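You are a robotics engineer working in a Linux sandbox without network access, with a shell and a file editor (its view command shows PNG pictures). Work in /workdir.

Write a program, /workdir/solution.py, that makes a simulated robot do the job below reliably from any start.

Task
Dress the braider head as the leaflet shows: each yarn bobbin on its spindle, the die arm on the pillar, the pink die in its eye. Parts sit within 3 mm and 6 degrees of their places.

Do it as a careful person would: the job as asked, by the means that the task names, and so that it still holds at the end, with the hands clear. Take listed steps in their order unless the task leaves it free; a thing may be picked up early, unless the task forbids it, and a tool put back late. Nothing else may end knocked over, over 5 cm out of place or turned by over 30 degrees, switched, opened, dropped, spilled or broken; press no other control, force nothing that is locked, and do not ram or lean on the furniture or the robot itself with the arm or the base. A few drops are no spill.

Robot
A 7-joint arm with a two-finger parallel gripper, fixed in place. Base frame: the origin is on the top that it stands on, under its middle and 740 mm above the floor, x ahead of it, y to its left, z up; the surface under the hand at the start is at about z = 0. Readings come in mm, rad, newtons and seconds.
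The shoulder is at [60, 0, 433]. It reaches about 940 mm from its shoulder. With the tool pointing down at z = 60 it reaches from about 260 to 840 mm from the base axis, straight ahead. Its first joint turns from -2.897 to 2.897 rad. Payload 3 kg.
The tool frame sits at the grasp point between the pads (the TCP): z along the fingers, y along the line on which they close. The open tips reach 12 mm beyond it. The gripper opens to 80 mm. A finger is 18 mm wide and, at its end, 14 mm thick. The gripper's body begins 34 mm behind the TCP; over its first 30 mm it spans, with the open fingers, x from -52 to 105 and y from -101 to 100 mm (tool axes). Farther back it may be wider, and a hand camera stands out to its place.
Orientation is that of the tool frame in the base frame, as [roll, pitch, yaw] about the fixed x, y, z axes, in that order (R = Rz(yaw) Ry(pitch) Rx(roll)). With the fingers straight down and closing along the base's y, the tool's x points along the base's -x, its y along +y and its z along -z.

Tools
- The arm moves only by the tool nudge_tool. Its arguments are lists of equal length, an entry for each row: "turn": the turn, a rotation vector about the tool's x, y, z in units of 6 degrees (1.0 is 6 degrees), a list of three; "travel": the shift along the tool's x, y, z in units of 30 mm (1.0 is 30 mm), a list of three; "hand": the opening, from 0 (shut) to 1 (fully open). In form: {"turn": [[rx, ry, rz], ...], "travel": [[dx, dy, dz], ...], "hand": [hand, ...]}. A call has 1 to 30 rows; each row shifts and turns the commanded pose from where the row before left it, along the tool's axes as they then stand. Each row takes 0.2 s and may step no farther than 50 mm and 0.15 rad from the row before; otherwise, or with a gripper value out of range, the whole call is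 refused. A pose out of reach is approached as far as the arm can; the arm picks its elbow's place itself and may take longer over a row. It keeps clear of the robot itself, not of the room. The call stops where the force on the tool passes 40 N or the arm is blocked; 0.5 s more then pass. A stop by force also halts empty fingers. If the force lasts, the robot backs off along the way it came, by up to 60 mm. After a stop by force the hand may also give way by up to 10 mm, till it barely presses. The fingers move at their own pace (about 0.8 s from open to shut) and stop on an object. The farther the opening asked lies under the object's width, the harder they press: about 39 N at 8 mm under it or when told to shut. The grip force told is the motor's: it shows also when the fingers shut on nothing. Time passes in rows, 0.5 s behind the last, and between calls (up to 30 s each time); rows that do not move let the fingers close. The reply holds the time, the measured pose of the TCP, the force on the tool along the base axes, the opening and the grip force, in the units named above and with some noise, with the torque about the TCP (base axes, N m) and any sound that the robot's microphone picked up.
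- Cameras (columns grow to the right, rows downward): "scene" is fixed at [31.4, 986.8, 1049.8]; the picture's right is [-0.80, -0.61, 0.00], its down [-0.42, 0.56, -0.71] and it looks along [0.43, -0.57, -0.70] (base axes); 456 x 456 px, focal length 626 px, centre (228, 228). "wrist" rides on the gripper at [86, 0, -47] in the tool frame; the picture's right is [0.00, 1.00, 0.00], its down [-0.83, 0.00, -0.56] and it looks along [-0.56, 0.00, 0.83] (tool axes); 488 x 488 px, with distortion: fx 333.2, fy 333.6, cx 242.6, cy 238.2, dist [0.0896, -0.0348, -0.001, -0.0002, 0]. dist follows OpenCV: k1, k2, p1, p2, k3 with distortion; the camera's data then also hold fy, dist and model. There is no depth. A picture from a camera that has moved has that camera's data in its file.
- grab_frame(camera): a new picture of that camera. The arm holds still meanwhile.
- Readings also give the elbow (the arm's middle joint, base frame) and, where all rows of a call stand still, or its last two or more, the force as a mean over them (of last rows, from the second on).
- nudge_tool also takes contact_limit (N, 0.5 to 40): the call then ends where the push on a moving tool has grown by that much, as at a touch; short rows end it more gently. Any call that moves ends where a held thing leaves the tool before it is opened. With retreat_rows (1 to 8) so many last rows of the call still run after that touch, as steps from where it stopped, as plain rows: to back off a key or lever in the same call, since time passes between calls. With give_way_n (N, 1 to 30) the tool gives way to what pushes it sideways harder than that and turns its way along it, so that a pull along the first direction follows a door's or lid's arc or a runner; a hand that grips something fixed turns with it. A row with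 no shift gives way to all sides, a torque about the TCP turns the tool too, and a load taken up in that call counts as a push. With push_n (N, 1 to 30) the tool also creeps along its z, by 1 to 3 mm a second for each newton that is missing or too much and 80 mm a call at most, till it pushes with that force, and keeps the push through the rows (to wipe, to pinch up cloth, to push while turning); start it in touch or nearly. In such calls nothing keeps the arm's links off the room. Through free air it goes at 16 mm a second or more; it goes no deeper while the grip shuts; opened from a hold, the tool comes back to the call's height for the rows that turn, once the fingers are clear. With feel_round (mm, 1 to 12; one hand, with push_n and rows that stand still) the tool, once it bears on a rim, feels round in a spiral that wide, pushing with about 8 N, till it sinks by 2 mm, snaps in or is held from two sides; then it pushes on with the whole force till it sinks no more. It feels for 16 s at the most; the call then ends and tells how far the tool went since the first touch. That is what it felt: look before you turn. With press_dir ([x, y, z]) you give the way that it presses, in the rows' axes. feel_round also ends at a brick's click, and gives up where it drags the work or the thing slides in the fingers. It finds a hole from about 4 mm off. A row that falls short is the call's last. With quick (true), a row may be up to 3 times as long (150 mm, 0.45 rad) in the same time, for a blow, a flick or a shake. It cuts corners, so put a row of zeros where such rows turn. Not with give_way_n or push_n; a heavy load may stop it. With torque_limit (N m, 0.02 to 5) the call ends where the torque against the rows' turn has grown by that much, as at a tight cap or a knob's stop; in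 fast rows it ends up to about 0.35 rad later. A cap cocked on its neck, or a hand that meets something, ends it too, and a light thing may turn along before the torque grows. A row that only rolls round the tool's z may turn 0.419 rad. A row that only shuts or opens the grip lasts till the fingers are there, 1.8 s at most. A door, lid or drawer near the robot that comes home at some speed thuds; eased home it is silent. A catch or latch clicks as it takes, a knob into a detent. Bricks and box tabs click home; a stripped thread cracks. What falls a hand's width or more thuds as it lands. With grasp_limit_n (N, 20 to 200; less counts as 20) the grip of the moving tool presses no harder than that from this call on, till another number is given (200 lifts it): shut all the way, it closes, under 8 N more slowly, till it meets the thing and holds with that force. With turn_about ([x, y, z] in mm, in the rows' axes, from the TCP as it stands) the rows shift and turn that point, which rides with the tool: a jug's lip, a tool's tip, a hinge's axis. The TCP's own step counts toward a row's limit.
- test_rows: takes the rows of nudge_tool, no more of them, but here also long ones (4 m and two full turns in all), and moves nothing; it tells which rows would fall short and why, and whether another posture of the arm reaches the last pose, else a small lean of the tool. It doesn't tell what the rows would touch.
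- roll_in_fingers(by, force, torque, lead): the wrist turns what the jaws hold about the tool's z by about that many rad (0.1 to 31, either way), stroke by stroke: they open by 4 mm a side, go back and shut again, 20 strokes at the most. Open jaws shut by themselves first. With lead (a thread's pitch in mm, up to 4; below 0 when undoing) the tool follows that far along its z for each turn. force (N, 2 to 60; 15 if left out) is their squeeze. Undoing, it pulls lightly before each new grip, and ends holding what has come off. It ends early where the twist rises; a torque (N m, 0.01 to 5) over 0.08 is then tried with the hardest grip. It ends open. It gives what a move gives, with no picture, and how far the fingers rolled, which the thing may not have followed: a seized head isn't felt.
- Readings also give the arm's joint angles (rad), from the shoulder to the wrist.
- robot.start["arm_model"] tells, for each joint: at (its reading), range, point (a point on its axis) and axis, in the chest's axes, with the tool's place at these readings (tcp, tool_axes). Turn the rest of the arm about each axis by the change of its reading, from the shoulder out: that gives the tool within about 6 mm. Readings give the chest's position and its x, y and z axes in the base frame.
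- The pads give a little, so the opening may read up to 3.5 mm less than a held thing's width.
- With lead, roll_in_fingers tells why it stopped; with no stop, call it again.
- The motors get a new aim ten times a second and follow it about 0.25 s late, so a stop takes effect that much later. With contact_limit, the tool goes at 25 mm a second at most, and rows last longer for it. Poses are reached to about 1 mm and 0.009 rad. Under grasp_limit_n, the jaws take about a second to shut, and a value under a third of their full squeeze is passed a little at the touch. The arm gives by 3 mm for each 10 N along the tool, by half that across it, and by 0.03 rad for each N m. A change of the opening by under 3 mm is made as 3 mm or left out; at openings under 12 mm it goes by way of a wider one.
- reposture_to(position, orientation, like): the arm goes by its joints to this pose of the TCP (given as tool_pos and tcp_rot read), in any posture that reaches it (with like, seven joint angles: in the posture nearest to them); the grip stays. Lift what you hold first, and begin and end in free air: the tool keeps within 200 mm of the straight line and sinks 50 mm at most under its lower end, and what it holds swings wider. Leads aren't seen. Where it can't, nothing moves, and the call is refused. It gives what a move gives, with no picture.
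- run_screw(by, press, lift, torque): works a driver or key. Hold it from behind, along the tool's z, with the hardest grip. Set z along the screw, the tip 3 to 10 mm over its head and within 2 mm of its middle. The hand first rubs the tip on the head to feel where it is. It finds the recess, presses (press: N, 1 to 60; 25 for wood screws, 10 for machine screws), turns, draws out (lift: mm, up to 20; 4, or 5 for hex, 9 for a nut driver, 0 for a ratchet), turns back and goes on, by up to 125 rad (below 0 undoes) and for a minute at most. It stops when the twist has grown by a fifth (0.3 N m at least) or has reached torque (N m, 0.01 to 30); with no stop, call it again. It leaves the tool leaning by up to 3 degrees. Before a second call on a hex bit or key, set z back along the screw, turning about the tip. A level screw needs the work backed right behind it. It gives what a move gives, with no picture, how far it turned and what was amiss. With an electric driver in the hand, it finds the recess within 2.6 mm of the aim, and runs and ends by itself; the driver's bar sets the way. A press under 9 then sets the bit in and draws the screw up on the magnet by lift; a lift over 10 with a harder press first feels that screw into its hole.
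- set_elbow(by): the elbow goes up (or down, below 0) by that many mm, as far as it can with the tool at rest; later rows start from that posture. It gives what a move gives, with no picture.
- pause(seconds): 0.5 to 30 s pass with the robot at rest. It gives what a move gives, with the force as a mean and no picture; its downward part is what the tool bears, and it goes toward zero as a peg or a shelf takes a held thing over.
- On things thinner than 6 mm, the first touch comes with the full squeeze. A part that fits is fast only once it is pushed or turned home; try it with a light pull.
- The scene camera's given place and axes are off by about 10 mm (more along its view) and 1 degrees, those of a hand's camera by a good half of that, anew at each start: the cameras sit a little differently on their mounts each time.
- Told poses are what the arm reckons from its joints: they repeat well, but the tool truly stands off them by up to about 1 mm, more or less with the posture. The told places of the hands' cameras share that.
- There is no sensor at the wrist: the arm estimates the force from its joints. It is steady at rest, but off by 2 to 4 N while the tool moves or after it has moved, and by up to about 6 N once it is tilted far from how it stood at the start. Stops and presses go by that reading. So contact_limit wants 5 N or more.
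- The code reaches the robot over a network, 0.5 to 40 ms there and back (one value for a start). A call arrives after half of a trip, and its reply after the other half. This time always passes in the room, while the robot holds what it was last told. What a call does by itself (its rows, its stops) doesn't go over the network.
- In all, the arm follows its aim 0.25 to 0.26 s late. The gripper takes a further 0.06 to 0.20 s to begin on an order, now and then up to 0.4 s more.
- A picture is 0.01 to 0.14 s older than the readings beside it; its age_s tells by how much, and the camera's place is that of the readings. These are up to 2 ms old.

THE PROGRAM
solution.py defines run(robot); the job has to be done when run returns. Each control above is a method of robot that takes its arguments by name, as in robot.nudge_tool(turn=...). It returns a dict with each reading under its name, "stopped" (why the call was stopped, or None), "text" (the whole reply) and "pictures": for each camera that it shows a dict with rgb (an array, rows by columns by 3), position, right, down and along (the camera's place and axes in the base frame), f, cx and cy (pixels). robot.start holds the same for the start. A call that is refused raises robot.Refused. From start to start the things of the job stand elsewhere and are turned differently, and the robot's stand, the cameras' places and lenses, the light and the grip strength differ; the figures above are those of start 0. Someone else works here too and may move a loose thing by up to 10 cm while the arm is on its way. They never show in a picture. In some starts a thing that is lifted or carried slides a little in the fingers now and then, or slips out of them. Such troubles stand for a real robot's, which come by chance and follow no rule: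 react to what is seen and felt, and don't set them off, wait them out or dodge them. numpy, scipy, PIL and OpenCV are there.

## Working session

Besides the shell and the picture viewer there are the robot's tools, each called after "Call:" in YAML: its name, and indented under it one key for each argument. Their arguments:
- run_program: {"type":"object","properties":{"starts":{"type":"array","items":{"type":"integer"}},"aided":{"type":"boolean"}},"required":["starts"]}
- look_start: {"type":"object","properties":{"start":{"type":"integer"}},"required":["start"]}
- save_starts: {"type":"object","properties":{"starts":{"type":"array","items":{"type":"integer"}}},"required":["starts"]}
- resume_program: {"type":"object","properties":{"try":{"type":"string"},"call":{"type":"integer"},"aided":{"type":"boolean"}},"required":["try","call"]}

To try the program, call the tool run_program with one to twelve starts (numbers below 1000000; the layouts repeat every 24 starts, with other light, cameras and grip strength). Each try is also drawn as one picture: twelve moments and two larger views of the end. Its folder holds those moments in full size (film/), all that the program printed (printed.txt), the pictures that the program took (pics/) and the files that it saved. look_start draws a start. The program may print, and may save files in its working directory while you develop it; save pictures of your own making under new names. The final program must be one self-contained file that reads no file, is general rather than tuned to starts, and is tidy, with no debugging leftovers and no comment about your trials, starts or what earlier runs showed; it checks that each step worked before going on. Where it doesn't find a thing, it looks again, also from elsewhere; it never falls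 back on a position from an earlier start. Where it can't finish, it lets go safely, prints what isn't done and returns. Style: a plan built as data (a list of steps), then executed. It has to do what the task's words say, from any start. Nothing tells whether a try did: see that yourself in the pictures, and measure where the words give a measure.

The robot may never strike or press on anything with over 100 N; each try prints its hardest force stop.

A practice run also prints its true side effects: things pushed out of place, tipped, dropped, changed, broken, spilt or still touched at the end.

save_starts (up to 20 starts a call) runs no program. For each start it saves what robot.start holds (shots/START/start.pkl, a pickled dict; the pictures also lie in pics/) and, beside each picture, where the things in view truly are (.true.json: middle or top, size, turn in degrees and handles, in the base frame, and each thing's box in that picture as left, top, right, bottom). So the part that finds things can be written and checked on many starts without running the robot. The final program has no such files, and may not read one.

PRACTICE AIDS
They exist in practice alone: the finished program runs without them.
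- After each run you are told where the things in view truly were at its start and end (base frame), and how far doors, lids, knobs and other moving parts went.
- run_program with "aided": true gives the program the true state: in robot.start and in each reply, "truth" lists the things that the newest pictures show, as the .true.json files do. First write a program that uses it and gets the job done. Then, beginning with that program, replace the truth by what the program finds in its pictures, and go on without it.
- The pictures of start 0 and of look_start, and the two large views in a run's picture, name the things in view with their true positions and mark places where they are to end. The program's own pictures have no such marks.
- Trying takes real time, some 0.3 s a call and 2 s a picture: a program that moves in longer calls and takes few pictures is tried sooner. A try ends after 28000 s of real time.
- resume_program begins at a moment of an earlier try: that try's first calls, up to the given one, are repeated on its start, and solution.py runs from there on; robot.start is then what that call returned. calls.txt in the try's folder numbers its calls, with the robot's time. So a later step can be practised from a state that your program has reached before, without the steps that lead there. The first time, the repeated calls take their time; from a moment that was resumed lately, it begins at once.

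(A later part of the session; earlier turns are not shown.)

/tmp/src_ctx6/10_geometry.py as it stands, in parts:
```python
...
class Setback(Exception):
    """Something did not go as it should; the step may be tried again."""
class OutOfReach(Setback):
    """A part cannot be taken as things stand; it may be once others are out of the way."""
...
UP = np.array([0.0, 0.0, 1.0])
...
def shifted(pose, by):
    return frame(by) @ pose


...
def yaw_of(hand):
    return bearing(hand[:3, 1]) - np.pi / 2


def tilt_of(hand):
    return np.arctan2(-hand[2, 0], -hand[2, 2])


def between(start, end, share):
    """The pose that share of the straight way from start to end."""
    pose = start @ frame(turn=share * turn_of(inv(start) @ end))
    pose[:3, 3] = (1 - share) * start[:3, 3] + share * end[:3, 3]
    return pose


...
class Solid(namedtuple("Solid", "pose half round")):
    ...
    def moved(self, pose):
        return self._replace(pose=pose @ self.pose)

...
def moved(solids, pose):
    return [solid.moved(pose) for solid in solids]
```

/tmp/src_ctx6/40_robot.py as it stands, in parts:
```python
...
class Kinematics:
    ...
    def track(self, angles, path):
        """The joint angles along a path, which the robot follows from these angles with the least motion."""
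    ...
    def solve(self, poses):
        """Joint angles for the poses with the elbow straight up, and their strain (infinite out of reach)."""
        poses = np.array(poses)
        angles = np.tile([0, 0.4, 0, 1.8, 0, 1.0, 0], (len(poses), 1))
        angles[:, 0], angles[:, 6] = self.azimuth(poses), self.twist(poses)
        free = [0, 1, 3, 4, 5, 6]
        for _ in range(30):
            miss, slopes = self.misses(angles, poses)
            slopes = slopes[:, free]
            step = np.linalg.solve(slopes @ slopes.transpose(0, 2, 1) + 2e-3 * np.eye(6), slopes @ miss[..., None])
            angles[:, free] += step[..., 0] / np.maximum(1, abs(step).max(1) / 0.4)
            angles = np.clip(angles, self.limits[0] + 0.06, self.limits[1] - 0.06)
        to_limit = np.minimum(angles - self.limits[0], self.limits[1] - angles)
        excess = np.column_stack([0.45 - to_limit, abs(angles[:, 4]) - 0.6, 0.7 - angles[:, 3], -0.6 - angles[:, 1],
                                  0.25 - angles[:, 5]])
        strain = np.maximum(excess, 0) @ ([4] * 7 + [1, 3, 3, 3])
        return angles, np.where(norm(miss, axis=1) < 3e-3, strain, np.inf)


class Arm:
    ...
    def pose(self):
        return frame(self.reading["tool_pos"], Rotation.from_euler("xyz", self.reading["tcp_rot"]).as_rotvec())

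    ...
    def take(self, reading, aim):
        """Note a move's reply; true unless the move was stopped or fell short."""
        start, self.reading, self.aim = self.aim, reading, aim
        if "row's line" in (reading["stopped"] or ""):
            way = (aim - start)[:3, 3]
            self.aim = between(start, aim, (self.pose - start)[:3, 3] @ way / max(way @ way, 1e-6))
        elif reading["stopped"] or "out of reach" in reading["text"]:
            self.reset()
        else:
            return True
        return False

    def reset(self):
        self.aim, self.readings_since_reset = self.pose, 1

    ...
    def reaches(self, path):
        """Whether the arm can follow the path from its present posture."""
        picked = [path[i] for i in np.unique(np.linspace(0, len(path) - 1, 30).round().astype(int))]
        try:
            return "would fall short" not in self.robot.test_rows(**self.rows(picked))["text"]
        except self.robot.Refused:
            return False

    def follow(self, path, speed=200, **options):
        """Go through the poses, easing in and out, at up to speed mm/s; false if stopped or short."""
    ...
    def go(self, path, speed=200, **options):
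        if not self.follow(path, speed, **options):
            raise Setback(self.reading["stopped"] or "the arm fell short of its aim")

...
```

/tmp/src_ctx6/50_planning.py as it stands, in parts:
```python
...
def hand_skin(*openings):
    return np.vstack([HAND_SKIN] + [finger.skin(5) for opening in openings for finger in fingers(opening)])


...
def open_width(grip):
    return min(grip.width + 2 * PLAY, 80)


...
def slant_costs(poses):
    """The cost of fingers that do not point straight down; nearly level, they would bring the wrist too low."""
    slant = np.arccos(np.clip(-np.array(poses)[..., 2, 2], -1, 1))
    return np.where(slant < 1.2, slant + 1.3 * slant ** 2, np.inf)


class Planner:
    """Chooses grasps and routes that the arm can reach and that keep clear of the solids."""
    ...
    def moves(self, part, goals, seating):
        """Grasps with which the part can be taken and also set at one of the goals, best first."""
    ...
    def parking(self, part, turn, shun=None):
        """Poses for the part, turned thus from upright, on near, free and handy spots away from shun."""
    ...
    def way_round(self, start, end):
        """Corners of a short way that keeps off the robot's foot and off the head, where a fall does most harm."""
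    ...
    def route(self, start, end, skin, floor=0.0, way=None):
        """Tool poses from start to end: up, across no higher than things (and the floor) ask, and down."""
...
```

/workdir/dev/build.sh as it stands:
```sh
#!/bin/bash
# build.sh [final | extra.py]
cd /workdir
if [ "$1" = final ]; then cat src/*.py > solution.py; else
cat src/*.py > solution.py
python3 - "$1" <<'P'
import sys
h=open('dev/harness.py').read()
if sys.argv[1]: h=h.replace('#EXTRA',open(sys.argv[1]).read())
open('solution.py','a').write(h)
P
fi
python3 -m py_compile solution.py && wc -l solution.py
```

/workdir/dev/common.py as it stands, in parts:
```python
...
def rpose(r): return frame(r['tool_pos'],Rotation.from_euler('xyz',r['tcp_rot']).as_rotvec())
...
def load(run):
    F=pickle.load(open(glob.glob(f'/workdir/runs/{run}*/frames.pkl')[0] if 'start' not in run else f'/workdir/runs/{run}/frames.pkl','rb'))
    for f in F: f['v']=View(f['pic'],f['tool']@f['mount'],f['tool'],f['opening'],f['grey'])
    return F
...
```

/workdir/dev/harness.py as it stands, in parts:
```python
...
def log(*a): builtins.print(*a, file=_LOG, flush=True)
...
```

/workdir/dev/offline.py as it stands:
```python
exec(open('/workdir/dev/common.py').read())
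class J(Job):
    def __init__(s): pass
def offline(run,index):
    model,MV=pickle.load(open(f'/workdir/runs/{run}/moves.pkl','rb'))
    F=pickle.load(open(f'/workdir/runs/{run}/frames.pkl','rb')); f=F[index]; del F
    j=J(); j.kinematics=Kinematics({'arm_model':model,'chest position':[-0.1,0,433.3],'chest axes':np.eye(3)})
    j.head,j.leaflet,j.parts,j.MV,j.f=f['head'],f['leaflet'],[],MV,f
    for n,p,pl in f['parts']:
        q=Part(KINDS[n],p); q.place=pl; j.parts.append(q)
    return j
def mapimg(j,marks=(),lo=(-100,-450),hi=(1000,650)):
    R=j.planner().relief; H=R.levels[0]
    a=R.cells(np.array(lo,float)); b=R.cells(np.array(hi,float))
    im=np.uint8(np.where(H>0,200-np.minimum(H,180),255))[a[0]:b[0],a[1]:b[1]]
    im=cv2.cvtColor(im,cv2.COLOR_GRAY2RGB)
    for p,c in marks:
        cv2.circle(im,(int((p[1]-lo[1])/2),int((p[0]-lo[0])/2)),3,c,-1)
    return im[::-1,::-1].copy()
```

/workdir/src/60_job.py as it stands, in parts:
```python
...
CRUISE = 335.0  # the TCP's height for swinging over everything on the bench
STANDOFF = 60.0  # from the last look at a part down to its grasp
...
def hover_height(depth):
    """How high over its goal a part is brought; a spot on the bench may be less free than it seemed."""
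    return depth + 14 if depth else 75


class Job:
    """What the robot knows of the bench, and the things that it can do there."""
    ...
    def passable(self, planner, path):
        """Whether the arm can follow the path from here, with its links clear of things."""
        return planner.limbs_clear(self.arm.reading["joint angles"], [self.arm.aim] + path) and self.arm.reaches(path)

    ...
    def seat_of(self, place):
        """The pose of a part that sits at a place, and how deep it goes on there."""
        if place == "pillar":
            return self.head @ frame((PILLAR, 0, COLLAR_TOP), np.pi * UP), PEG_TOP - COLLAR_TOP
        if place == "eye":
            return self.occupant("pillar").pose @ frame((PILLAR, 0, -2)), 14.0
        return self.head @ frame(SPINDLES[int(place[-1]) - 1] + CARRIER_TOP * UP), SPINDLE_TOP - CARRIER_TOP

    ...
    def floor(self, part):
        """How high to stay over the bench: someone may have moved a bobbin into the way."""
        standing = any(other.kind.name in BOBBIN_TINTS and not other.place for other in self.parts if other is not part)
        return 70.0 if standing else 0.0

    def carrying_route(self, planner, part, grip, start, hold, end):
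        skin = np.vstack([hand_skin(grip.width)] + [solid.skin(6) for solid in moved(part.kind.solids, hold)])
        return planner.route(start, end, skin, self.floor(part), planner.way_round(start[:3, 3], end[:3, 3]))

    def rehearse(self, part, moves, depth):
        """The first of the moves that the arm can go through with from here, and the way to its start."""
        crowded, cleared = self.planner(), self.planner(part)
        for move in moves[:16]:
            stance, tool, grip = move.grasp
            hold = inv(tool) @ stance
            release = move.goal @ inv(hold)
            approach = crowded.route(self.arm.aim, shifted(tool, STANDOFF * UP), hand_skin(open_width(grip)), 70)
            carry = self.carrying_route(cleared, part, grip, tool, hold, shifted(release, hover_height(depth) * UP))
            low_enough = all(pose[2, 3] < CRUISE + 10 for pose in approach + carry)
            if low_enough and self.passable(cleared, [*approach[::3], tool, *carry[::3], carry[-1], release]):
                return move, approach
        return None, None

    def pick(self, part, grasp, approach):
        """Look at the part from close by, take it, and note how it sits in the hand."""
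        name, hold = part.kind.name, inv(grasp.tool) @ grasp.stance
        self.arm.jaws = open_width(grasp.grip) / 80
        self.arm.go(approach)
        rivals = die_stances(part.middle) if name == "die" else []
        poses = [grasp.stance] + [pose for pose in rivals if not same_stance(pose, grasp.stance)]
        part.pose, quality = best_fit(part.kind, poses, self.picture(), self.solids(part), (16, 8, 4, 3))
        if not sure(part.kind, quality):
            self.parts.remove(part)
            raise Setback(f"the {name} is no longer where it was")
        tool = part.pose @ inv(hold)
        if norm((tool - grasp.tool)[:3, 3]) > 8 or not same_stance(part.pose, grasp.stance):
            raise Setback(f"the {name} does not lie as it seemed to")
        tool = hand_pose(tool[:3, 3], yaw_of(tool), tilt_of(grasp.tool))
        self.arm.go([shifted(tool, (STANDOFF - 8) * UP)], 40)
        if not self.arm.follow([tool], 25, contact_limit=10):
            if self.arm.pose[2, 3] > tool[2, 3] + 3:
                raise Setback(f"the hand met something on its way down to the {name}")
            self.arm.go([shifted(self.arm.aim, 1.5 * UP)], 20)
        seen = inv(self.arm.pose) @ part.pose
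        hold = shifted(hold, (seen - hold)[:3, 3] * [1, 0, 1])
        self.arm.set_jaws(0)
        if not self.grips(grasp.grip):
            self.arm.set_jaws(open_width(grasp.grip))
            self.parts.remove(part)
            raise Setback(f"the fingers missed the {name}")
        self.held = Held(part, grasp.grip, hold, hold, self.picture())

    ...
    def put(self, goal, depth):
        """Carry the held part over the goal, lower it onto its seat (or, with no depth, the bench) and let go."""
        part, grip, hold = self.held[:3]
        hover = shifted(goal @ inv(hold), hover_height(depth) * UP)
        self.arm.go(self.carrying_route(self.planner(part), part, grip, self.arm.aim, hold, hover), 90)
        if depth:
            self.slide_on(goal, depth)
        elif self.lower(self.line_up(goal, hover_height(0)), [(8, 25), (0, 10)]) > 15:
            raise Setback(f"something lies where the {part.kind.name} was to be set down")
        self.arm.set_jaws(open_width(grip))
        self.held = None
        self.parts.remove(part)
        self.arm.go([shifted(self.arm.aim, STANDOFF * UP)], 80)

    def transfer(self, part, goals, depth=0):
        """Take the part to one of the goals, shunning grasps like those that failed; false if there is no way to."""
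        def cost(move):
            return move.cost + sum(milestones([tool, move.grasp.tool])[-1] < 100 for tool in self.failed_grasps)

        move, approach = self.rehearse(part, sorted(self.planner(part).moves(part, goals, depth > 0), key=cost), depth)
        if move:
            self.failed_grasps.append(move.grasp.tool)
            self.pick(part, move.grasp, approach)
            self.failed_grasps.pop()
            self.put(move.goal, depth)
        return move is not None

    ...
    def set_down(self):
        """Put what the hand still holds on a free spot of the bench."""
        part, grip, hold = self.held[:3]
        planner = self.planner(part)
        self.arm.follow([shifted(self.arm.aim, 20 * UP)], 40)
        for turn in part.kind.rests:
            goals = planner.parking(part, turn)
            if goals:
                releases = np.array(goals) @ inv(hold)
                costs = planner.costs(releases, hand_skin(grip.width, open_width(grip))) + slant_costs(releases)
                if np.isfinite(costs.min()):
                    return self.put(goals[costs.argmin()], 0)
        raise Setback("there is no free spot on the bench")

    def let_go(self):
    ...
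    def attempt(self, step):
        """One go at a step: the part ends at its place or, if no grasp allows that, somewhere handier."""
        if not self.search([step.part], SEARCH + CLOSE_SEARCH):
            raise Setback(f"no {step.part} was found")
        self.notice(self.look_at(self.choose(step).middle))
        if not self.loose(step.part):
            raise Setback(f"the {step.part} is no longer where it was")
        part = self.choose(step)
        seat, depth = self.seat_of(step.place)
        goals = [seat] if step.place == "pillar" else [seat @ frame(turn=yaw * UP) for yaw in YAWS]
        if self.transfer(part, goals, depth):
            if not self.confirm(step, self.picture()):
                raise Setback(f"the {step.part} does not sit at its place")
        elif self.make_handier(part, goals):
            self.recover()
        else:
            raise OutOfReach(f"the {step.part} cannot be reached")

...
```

```bash
cd /workdir; cat dev/mkresume.py; grep -n -B3 -A3 " -\?2\.9 -\?0\.[0-9] *-\?[0-9.]*\]" runs/032_start41/log.txt | cut -c1-170 | head -24; python3 - <<'P'
def sub(path,a,b):
    s=open(path).read(); assert s.count(a)==1,(a,s.count(a)); open(path,'w').write(s.replace(a,b))
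sub('src/40_robot.py','''        excess = np.column_stack([0.45 - to_limit, abs(angles[:, 4]) - 0.6, 0.7 - angles[:, 3], -0.6 - angles[:, 1],
                                  0.25 - angles[:, 5]])
        strain = np.maximum(excess, 0) @ ([4] * 7 + [1, 3, 3, 3])
''','''        excess = np.column_stack([0.45 - to_limit, abs(angles[:, 4]) - 0.6, abs(angles[:, 4]) - 1.3,
                                  0.7 - angles[:, 3], -0.6 - angles[:, 1], 0.25 - angles[:, 5]])
        strain = np.maximum(excess, 0) @ ([4] * 7 + [1, 4, 3, 3, 3])
''')
sub('src/40_robot.py','''            self.aim = between(start, aim, (self.pose - start)[:3, 3] @ way / max(way @ way, 1e-6))
''','''            self.aim = between(start, aim, (self.pose - start)[:3, 3] @ way / max(way @ way, 1e-6))
            if norm((self.pose - self.aim)[:3, 3]) > 2.5:  # the hand gave way to the side
                self.reset()
''')
sub('src/60_job.py','''    def carrying_route(self, planner, part, grip, start, hold, end):
        skin = np.vstack([hand_skin(grip.width)] + [solid.skin(6) for solid in moved(part.kind.solids, hold)])
        return planner.route(start, end, skin, self.floor(part), planner.way_round(start[:3, 3], end[:3, 3]))

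    def rehearse(self, part, moves, depth):
        """The first of the moves that the arm can go through with from here, and the way to its start."""
''','''    def carrying_route(self, planner, part, grip, start, hold, goal, depth):
        """Tool poses that bring the part, held thus, from the start to hover over the goal."""
        end = shifted(goal @ inv(hold), hover_height(depth) * UP)
        skin = np.vstack([hand_skin(grip.width)] + [solid.skin(6) for solid in moved(part.kind.solids, hold)])
        return planner.route(start, end, skin, self.floor(part), planner.way_round(start[:3, 3], end[:3, 3]))

    def rehearse(self, part, moves, depth):
        """The first of the moves that the arm can go through with from here, and the ways to and from its grasp."""
''')
sub('src/60_job.py','''            release = move.goal @ inv(hold)
            approach = crowded.route(self.arm.aim, shifted(tool, STANDOFF * UP), hand_skin(open_width(grip)), 70)
            carry = self.carrying_route(cleared, part, grip, tool, hold, shifted(release, hover_height(depth) * UP))
            low_enough = all(pose[2, 3] < CRUISE + 10 for pose in approach + carry)
            if low_enough and self.passable(cleared, [*approach[::3], tool, *carry[::3], carry[-1], release]):
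                return move, approach
        return None, None

    def pick(self, part, grasp, approach):
''','''            approach = crowded.route(self.arm.aim, shifted(tool, STANDOFF * UP), hand_skin(open_width(grip)), 70)
            carry = self.carrying_route(cleared, part, grip, tool, hold, move.goal, depth)
            onward = [*carry[::3], carry[-1], move.goal @ inv(hold)]
            low_enough = all(pose[2, 3] < CRUISE + 10 for pose in approach + carry)
            if low_enough and self.passable(cleared, [*approach[::3], tool, *onward]):
                return move, approach, onward
        return None, None, None

    def pick(self, part, grasp, approach, onward):
''')
sub('src/60_job.py','''        seen = inv(self.arm.pose) @ part.pose
''','''        if not self.arm.reaches(onward):
            raise Setback(f"the arm could not carry the {name} on from this posture")
        seen = inv(self.arm.pose) @ part.pose
''')
sub('src/60_job.py','''        hover = shifted(goal @ inv(hold), hover_height(depth) * UP)
        self.arm.go(self.carrying_route(self.planner(part), part, grip, self.arm.aim, hold, hover), 90)
''','''        self.arm.go(self.carrying_route(self.planner(part), part, grip, self.arm.aim, hold, goal, depth), 90)
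''')
sub('src/60_job.py','''        move, approach = self.rehearse(part, sorted(self.planner(part).moves(part, goals, depth > 0), key=cost), depth)
        if move:
            self.failed_grasps.append(move.grasp.tool)
            self.pick(part, move.grasp, approach)
            self.failed_grasps.pop()
            self.put(move.goal, depth)
''','''        moves = sorted(self.planner(part).moves(part, goals, depth > 0), key=cost)
        move, approach, onward = self.rehearse(part, moves, depth)
        if move:
            self.failed_grasps.append(move.grasp.tool)
            self.pick(part, move.grasp, approach, onward)
            self.put(move.goal, depth)
            self.failed_grasps.pop()
''')
sub('src/60_job.py','''        """Put what the hand still holds on a free spot of the bench."""
        part, grip, hold = self.held[:3]
        planner = self.planner(part)
        self.arm.follow([shifted(self.arm.aim, 20 * UP)], 40)
        for turn in part.kind.rests:
            goals = planner.parking(part, turn)
            if goals:
                releases = np.array(goals) @ inv(hold)
                costs = planner.costs(releases, hand_skin(grip.width, open_width(grip))) + slant_costs(releases)
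                if np.isfinite(costs.min()):
                    return self.put(goals[costs.argmin()], 0)
        raise Setback("there is no free spot on the bench")
''','''        """Put what the hand still holds on a free spot of the bench, or back where it was taken."""
        part, grip, hold = self.held[:3]
        planner = self.planner(part)
        self.arm.follow([shifted(self.arm.aim, 20 * UP)], 40)
        spots = [planner.parking(part, turn) for turn in part.kind.rests]
        for goals in filter(None, [spots[0], [part.pose], *spots[1:]]):
            releases = np.array(goals) @ inv(hold)
            costs = planner.costs(releases, hand_skin(grip.width, open_width(grip))) + slant_costs(releases)
            for i in np.argsort(costs)[:min(12, np.isfinite(costs).sum())]:
                carry = self.carrying_route(planner, part, grip, self.arm.aim, hold, goals[i], 0)
                if self.passable(planner, [*carry, releases[i]]):
                    return self.put(goals[i], 0)
        raise Setback("no free spot on the bench can be reached")
''')
sub('src/60_job.py','''raise Setback(f"no {step.part} was found")''','''raise OutOfReach(f"no {step.part} was found")''')
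P
awk 'length>120' src/*.py; grep -n "carrying_route\|\.pick(\|rehearse(" src/*.py dev/*.py | cut -c1-150
```

```text
# mkresume.py run frameindex "python statements with j" > /tmp/x.py : continue from the state noted at that picture
import sys,pickle,base64
f=pickle.load(open(f'/workdir/runs/{sys.argv[1]}/frames.pkl','rb'))[int(sys.argv[2])]
model=pickle.load(open(f'/workdir/runs/{sys.argv[1]}/moves.pkl','rb'))[0]
st={k:f[k] for k in ('head','leaflet','mount','grey','parts')}; st['model']=model
print(f'''import base64
_S=_pk.loads(base64.b64decode({base64.b64encode(pickle.dumps(st))!r}))
print = lambda *a: (log('PRINT', *a), builtins.print(*a))
def run(robot):
    robot.start=dict(robot.start,arm_model=_S['model'],**{{'chest position':[-0.1,0,433.3],'chest axes':np.eye(3)}})
    j=Job.__new__(Job); j.robot,j.arm,j.kinematics=robot,Arm(robot),Kinematics(robot.start)
    j.head,j.leaflet,j.mount,j.grey,j.held,j.ready,j.parts=_S['head'],_S['leaflet'],_S['mount'],_S['grey'],None,True,[]
    for n,p,pl in _S['parts']:
        q=Part(KINDS[n],p); q.place=pl; j.parts.append(q)
    {sys.argv[3]}
''')
381-    273 nudge 2  t=451 [ 177.8 -166.9   28.6] F [ 1.5 -0.7 -0.2] o 31.6 40.1 q [-0.9  0.6 -0.1  2.7 -0.7  0.4  0.2]  
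382-  picture 57
383-    275 nudge 25  t=457 [ 221.1 -362.6  165.4] F [ 2.2  0.5 -0.9] o 31.6 39.9 q [-1.   0.2 -0.   2.6 -1.1  0.6 -0.6]  
384:    276 nudge 24  t=462 [  14.5 -511.   209.6] F [0.  0.5 1.9] o 31.6 39.9 q [-2.   0.4  0.3  2.2 -2.9 -0.1 -0.5]  
385-  picture 58
386-  fit q=0.92 moved [ 0.2 -0.1 -0.2] die arm [ 149.5 -235.8   10.9] tilt 1.4 yaw -112.6
387-  fit q=0.92 moved [ 0.2 -0.1 -0.2] die arm [ 149.5 -235.8   10.9] tilt 1.4 yaw -112.6
src/60_job.py:238:    def carrying_route(self, planner, part, grip, start, hold, goal, depth):
src/60_job.py:244:    def rehearse(self, part, moves, depth):
src/60_job.py:251:            carry = self.carrying_route(cleared, part, grip, tool, hold, move.goal, depth)
src/60_job.py:340:        self.arm.go(self.carrying_route(self.planner(part), part, grip, self.arm.aim, hold, goal, depth), 90)
src/60_job.py:356:        move, approach, onward = self.rehearse(part, moves, depth)
src/60_job.py:359:            self.pick(part, move.grasp, approach, onward)
src/60_job.py:408:                carry = self.carrying_route(planner, part, grip, self.arm.aim, hold, goals[i], 0)
dev/x_loop.py:16:        move, approach = j.rehearse(part, moves, 0)
dev/x_loop.py:21:        j.arm.go(j.carrying_route(P, part, g.grip, j.arm.aim, hold, move.goal @ inv(hold)), 150)
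```

```bash
cd /workdir; cat > /tmp/flip.py <<'P'
exec(open('/workdir/dev/offline.py').read())
run,idx=sys.argv[1],int(sys.argv[2])
j=offline(run,idx)
part=[p for p in j.parts if p.kind.name=='die arm'][0]
F=pickle.load(open(f'/workdir/runs/{run}/frames.pkl','rb')); start=F[idx-1]['tool']; del F
q0=min(j.MV,key=lambda m:norm(rpose(m[2])-start))[2]['joint angles']
seat,depth=j.seat_of('pillar'); crowded,cleared=j.planner(),j.planner(part)
for move in cleared.moves(part,[seat],True)[:10]:
    stance,tool,grip=move.grasp; hold=inv(tool)@stance; release=move.goal@inv(hold)
    approach=crowded.route(start,shifted(tool,STANDOFF*UP),hand_skin(open_width(grip)),70)
    carry=j.carrying_route(cleared,part,grip,tool,hold,move.goal,depth)
    A=j.kinematics.track(q0,[start,*approach[::3],tool]); B=j.kinematics.track(A[-1],[tool,*carry[::3],carry[-1],release])
    print(f'{move.cost:.1f}',np.degrees([yaw_of(tool),tilt_of(tool)]).round(),grip.point,'grasp',A[-1][3:].round(1),'end',B[-1][3:].round(1),'max5',abs(B[:,4]).max().round(1),'min6',B[:,5].min().round(2),'nominal',j.kinematics.solve([release])[0][0][3:].round(1))
P
python3 /tmp/flip.py 032_start41 56; echo; python3 /tmp/flip.py 032_start46 58; sed -n 372,400p runs/032_start41/log.txt | grep -v "fit q" | cut -c1-150
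```

```text
9.3 [-203.   24.] (0, 0, 27.5) grasp [ 2.9  0.3  0.  -3.6] end [ 2.3  1.8  0.2 -1.6] max5 1.8 min6 0.11 nominal [ 2.5 -0.3 -0.3  0.1]
10.1 [-23. -32.] (0, 0, 27.5) grasp [ 2.7 -0.8  0.4  0.3] end [ 2.2 -2.9  0.  -0.4] max5 2.9 min6 -0.05 nominal [ 2.6 -0.2 -0.5 -3.1]

5.6 [-24. -24.] (0, 0, 27.5) grasp [ 2.8  0.9  0.2 -0.4] end [2.4 0.1 0.8 0. ] max5 0.9 min6 0.23 nominal [2.4 0.1 0.8 0.1]
5.8 [-24. -32.] (0, 0, 27.5) grasp [ 2.7  0.7  0.4 -0.2] end [2.3 0.1 1.  0. ] max5 0.7 min6 0.43 nominal [2.3 0.1 1.  0.1]
6.1 [-24. -40.] (0, 0, 27.5) grasp [ 2.7  0.6  0.6 -0.2] end [2.2 0.1 1.2 0. ] max5 0.6 min6 0.61 nominal [2.2 0.1 1.2 0.1]
6.2 [ 66. -32.] (0, 0, 12) grasp [ 2.7 -1.1  0.3  0.3] end [ 2.5 -0.9  0.7 -0.5] max5 1.1 min6 0.34 nominal [ 2.5 -0.9  0.7 -0.5]
6.5 [ 66. -40.] (0, 0, 12) grasp [ 2.7 -0.9  0.5  0.2] end [ 2.5 -0.9  0.8 -0.4] max5 0.9 min6 0.51 nominal [ 2.5 -0.9  0.9 -0.4]
6.6 [-24. -48.] (0, 0, 27.5) grasp [ 2.6  0.6  0.8 -0.2] end [2.1 0.1 1.4 0. ] max5 0.5 min6 0.79 nominal [2.1 0.1 1.4 0.1]
6.7 [-204.   32.] (0, 0, 27.5) grasp [ 2.8 -0.4  0.3 -2.6] end [ 2.3 -0.4  1.1 -2.7] max5 0.4 min6 0.34 nominal [ 2.3  0.1  1.  -3.1]
6.9 [ 66. -24.] (0, 0, 12) grasp [ 2.7 -1.4  0.1  0.5] end [ 2.6 -0.8  0.5 -0.6] max5 1.3 min6 0.14 nominal [ 2.6 -0.8  0.6 -0.6]
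7.0 [-24. -16.] (0, 0, 27.5) grasp [ 2.8  1.2 -0.2 -0.7] end [2.5 0.1 0.6 0. ] max5 1.3 min6 -0.03 nominal [2.5 0.1 0.6 0.1]
7.9 [ 66. -16.] (0, 0, 12) grasp [ 2.6 -2.   0.1  1. ] end [ 2.6 -0.4  0.3 -1. ] max5 2.0 min6 -0.1 nominal [ 2.6 -0.7  0.4 -0.7]
  noticed ['die a[149, -235, 8]', 'die[261, -173, 14]']
  moves 2 ['9.3/24/0/32', '10.1/32/0/32']
  LIMBS not clear
    268 nudge 11  t=444 [ 177.3 -166.    89.8] F [ 2.5  0.2 -1.1] o 54.0 0.0 q [-1.   0.4  0.   2.9 -0.6  0.5  0.1]  
  picture 56
    270 nudge 5  t=446 [ 177.9 -166.3   81.3] F [ 1.8 -0.6 -0.3] o 54.0 0.2 q [-1.   0.4  0.   2.9 -0.6  0.5  0.1]  
    271 nudge 14 {'contact_limit': 10} t=449 [ 177.6 -166.7   28.8] F [2.3 0.5 1.1] o 54.0 0.1 q [-0.9  0.6 -0.1  2.7 -0.7  0.4  0.2]  
    272 nudge 1  t=450 [ 177.9 -167.    28.6] F [2.4 0.4 0.5] o 31.6 40.2 q [-0.9  0.6 -0.1  2.7 -0.7  0.4  0.2]  
    273 nudge 2  t=451 [ 177.8 -166.9   28.6] F [ 1.5 -0.7 -0.2] o 31.6 40.1 q [-0.9  0.6 -0.1  2.7 -0.7  0.4  0.2]  
  picture 57
    275 nudge 25  t=457 [ 221.1 -362.6  165.4] F [ 2.2  0.5 -0.9] o 31.6 39.9 q [-1.   0.2 -0.   2.6 -1.1  0.6 -0.6]  
    276 nudge 24  t=462 [  14.5 -511.   209.6] F [0.  0.5 1.9] o 31.6 39.9 q [-2.   0.4  0.3  2.2 -2.9 -0.1 -0.5]  
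  picture 58
  hold [-15.9   0.   24.8] [-109.2  109.2  -31.3] NOW die arm [  89.  -510.6  192.2] tilt 0.1 yaw 0.0
    278 nudge 4  t=464 [  14.2 -510.8  203.2] F [-1.4  1.5  1.5] o 31.6 39.9 q [-2.1  0.4  0.3  2.2 -2.8 -0.  -0.6]  
    279 nudge 11 {'contact_limit': 8} t=466 [  14.4 -510.2  187.8] F [-0.9  3.8  2.1] o 31.6 40.1 q [-2.2  0.5  0.4  2.2 -2.6  0.  -0.9]  
    280 nudge 7 {'contact_limit': 8} t=468 [  14.3 -509.9  170.7] F [-0.6  5.4  3.3] o 31.6 40.0 q [-2.2  0.5  0.5  2.2 -2.6  0.1 -0.9]  
    281 nudge 10 {'contact_limit': 8} t=471 [  14.2 -510.   163.9] F [-0.2  4.2  3.9] o 31.6 40.2 q [-2.3  0.5  0.5  2.2 -2.6  0.1 -0.9]  
    282 nudge 1  t=472 [  14.2 -510.   163.7] F [-0.5  0.9  3.5] o 53.8 0.0 q [-2.3  0.5  0.5  2.2 -2.6  0.1 -0.9]  
    283 nudge 2  t=473 [  14.2 -509.9  163.7] F [-0.5  0.9  3.4] o 53.8 0.1 q [-2.3  0.5  0.5  2.2 -2.6  0.1 -0.9]  
    284 nudge 7  t=475 [  14.5 -511.   223.7] F [-0.7 -0.2  2.6] o 53.8 0.1 q [-2.2  0.4  0.4  2.2 -2.5 -0.  -0.9]  
  picture 59
```

```bash
cd /workdir; sed -i 's/j.ready,j.parts=_S/j.ready,j.parts=_S/; s/^    for n,p,pl in _S/    j.failed_grasps=[]\n    for n,p,pl in _S/' dev/mkresume.py
python3 dev/mkresume.py 032_start46 57 "j.do(PLAN[8]); j.do(PLAN[9]); j.withdraw()" > /tmp/x.py
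cat >> /tmp/x.py <<'P'
_moves=Planner.moves; _first=[True]
def _forced(s,part,goals,seating):
    r=_moves(s,part,goals,seating)
    if _first[0] and seating:
        _first[0]=False
        r=[m for m in r if m.grasp.grip.point[2]==12 and abs(np.degrees(tilt_of(m.grasp.tool))+16)<1][:1]
    return r
Planner.moves=_forced
_pick=Job.pick
def _p(j,part,grasp,approach,onward):
    R=j.arm.reaches
    j.arm.reaches=lambda path:(log('PRECHECK',R(path)),True)[1]
    try: _pick(j,part,grasp,approach,onward)
    finally: del j.arm.reaches
Job.pick=_p
P
dev/build.sh /tmp/x.py; sed -n 272,276p runs/032_start46/calls.txt | cut -c1-120
```

```text
1716 solution.py
272 453.4 s reposture_to
273 454.7 s nudge_tool
274 454.7 s grab_frame
275 455.6 s test_rows
276 458.4 s nudge_tool
```

Call:
resume_program:
  try: "032_start46"
  call: 273

```text
start 46: the program ran to its end; ended at 589 s after 89 calls; force stops 0; side effects: none; picture: runs/033_start46/film.png
truly, at the start (base frame, mm): yarn bobbin middle [570.0, 358.0, 35.0], turned 135.0 degrees; yarn bobbin middle [591.0, 96.0, 35.0], turned 150.0 degrees; yarn bobbin middle [283.0, 295.0, 35.0], turned 106.0 degrees; yarn bobbin middle [626.0, 184.0, 35.0], turned -69.0 degrees; yarn bobbin middle [390.0, 375.0, 35.0], turned -100.0 degrees; yarn bobbin middle [641.0, 268.0, 35.0], turned -127.0 degrees; yarn bobbin middle [867.0, 263.0, 35.0], turned 117.0 degrees; yarn bobbin middle [156.0, 336.0, 35.0], turned -118.0 degrees; die arm middle [297.0, 93.0, 12.0], turned 156.0 degrees; braiding die middle [214.0, 347.0, 14.0], turned 130.0 degrees
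truly, at the end (base frame, mm): yarn bobbin middle [541.0, 246.0, 81.0], turned 135.0 degrees; yarn bobbin middle [426.0, 132.0, 81.0], turned -33.0 degrees; yarn bobbin middle [426.0, 294.0, 81.0], turned 91.0 degrees; yarn bobbin middle [542.0, 179.0, 81.0], turned -35.0 degrees; yarn bobbin middle [379.0, 178.0, 81.0], turned -70.0 degrees; yarn bobbin middle [494.0, 293.0, 81.0], turned -48.0 degrees; yarn bobbin middle [494.0, 131.0, 81.0], turned -77.0 degrees; yarn bobbin middle [378.0, 246.0, 81.0], turned -146.0 degrees; die arm middle [460.0, 139.0, 146.0], turned -180.0 degrees; braiding die middle [460.0, 212.0, 144.0], turned 99.0 degrees
```

```bash
cd /workdir; ls; ls runs | tail -20; wc -l src/*.py; cat dev/build.sh; cat dev/mkresume.py
```

```text
__pycache__
dev
pics
runs
shots
solution.py
src
start0
031_start17
031_start18
031_start19
031_start20
031_start21
031_start22
031_start23
032_start36
032_start37
032_start38
032_start39
032_start40
032_start41
032_start42
032_start43
032_start44
032_start45
032_start46
032_start47
033_start46
  198 src/10_geometry.py
   94 src/20_models.py
  402 src/30_vision.py
  178 src/40_robot.py
  200 src/50_planning.py
  541 src/60_job.py
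 1613 total
#!/bin/bash
# build.sh [final | extra.py]
cd /workdir
if [ "$1" = final ]; then cat src/*.py > solution.py; else
cat src/*.py > solution.py
python3 - "$1" <<'P'
import sys
h=open('dev/harness.py').read()
if sys.argv[1]: h=h.replace('#EXTRA',open(sys.argv[1]).read())
open('solution.py','a').write(h)
P
fi
python3 -m py_compile solution.py && wc -l solution.py
# mkresume.py run frameindex "python statements with j" > /tmp/x.py : continue from the state noted at that picture
import sys,pickle,base64
f=pickle.load(open(f'/workdir/runs/{sys.argv[1]}/frames.pkl','rb'))[int(sys.argv[2])]
model=pickle.load(open(f'/workdir/runs/{sys.argv[1]}/moves.pkl','rb'))[0]
st={k:f[k] for k in ('head','leaflet','mount','grey','parts')}; st['model']=model
print(f'''import base64
_S=_pk.loads(base64.b64decode({base64.b64encode(pickle.dumps(st))!r}))
print = lambda *a: (log('PRINT', *a), builtins.print(*a))
def run(robot):
    robot.start=dict(robot.start,arm_model=_S['model'],**{{'chest position':[-0.1,0,433.3],'chest axes':np.eye(3)}})
    j=Job.__new__(Job); j.robot,j.arm,j.kinematics=robot,Arm(robot),Kinematics(robot.start)
    j.head,j.leaflet,j.mount,j.grey,j.held,j.ready,j.parts=_S['head'],_S['leaflet'],_S['mount'],_S['grey'],None,True,[]
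    j.failed_grasps=[]
    for n,p,pl in _S['parts']:
        q=Part(KINDS[n],p); q.place=pl; j.parts.append(q)
    {sys.argv[3]}
''')
```

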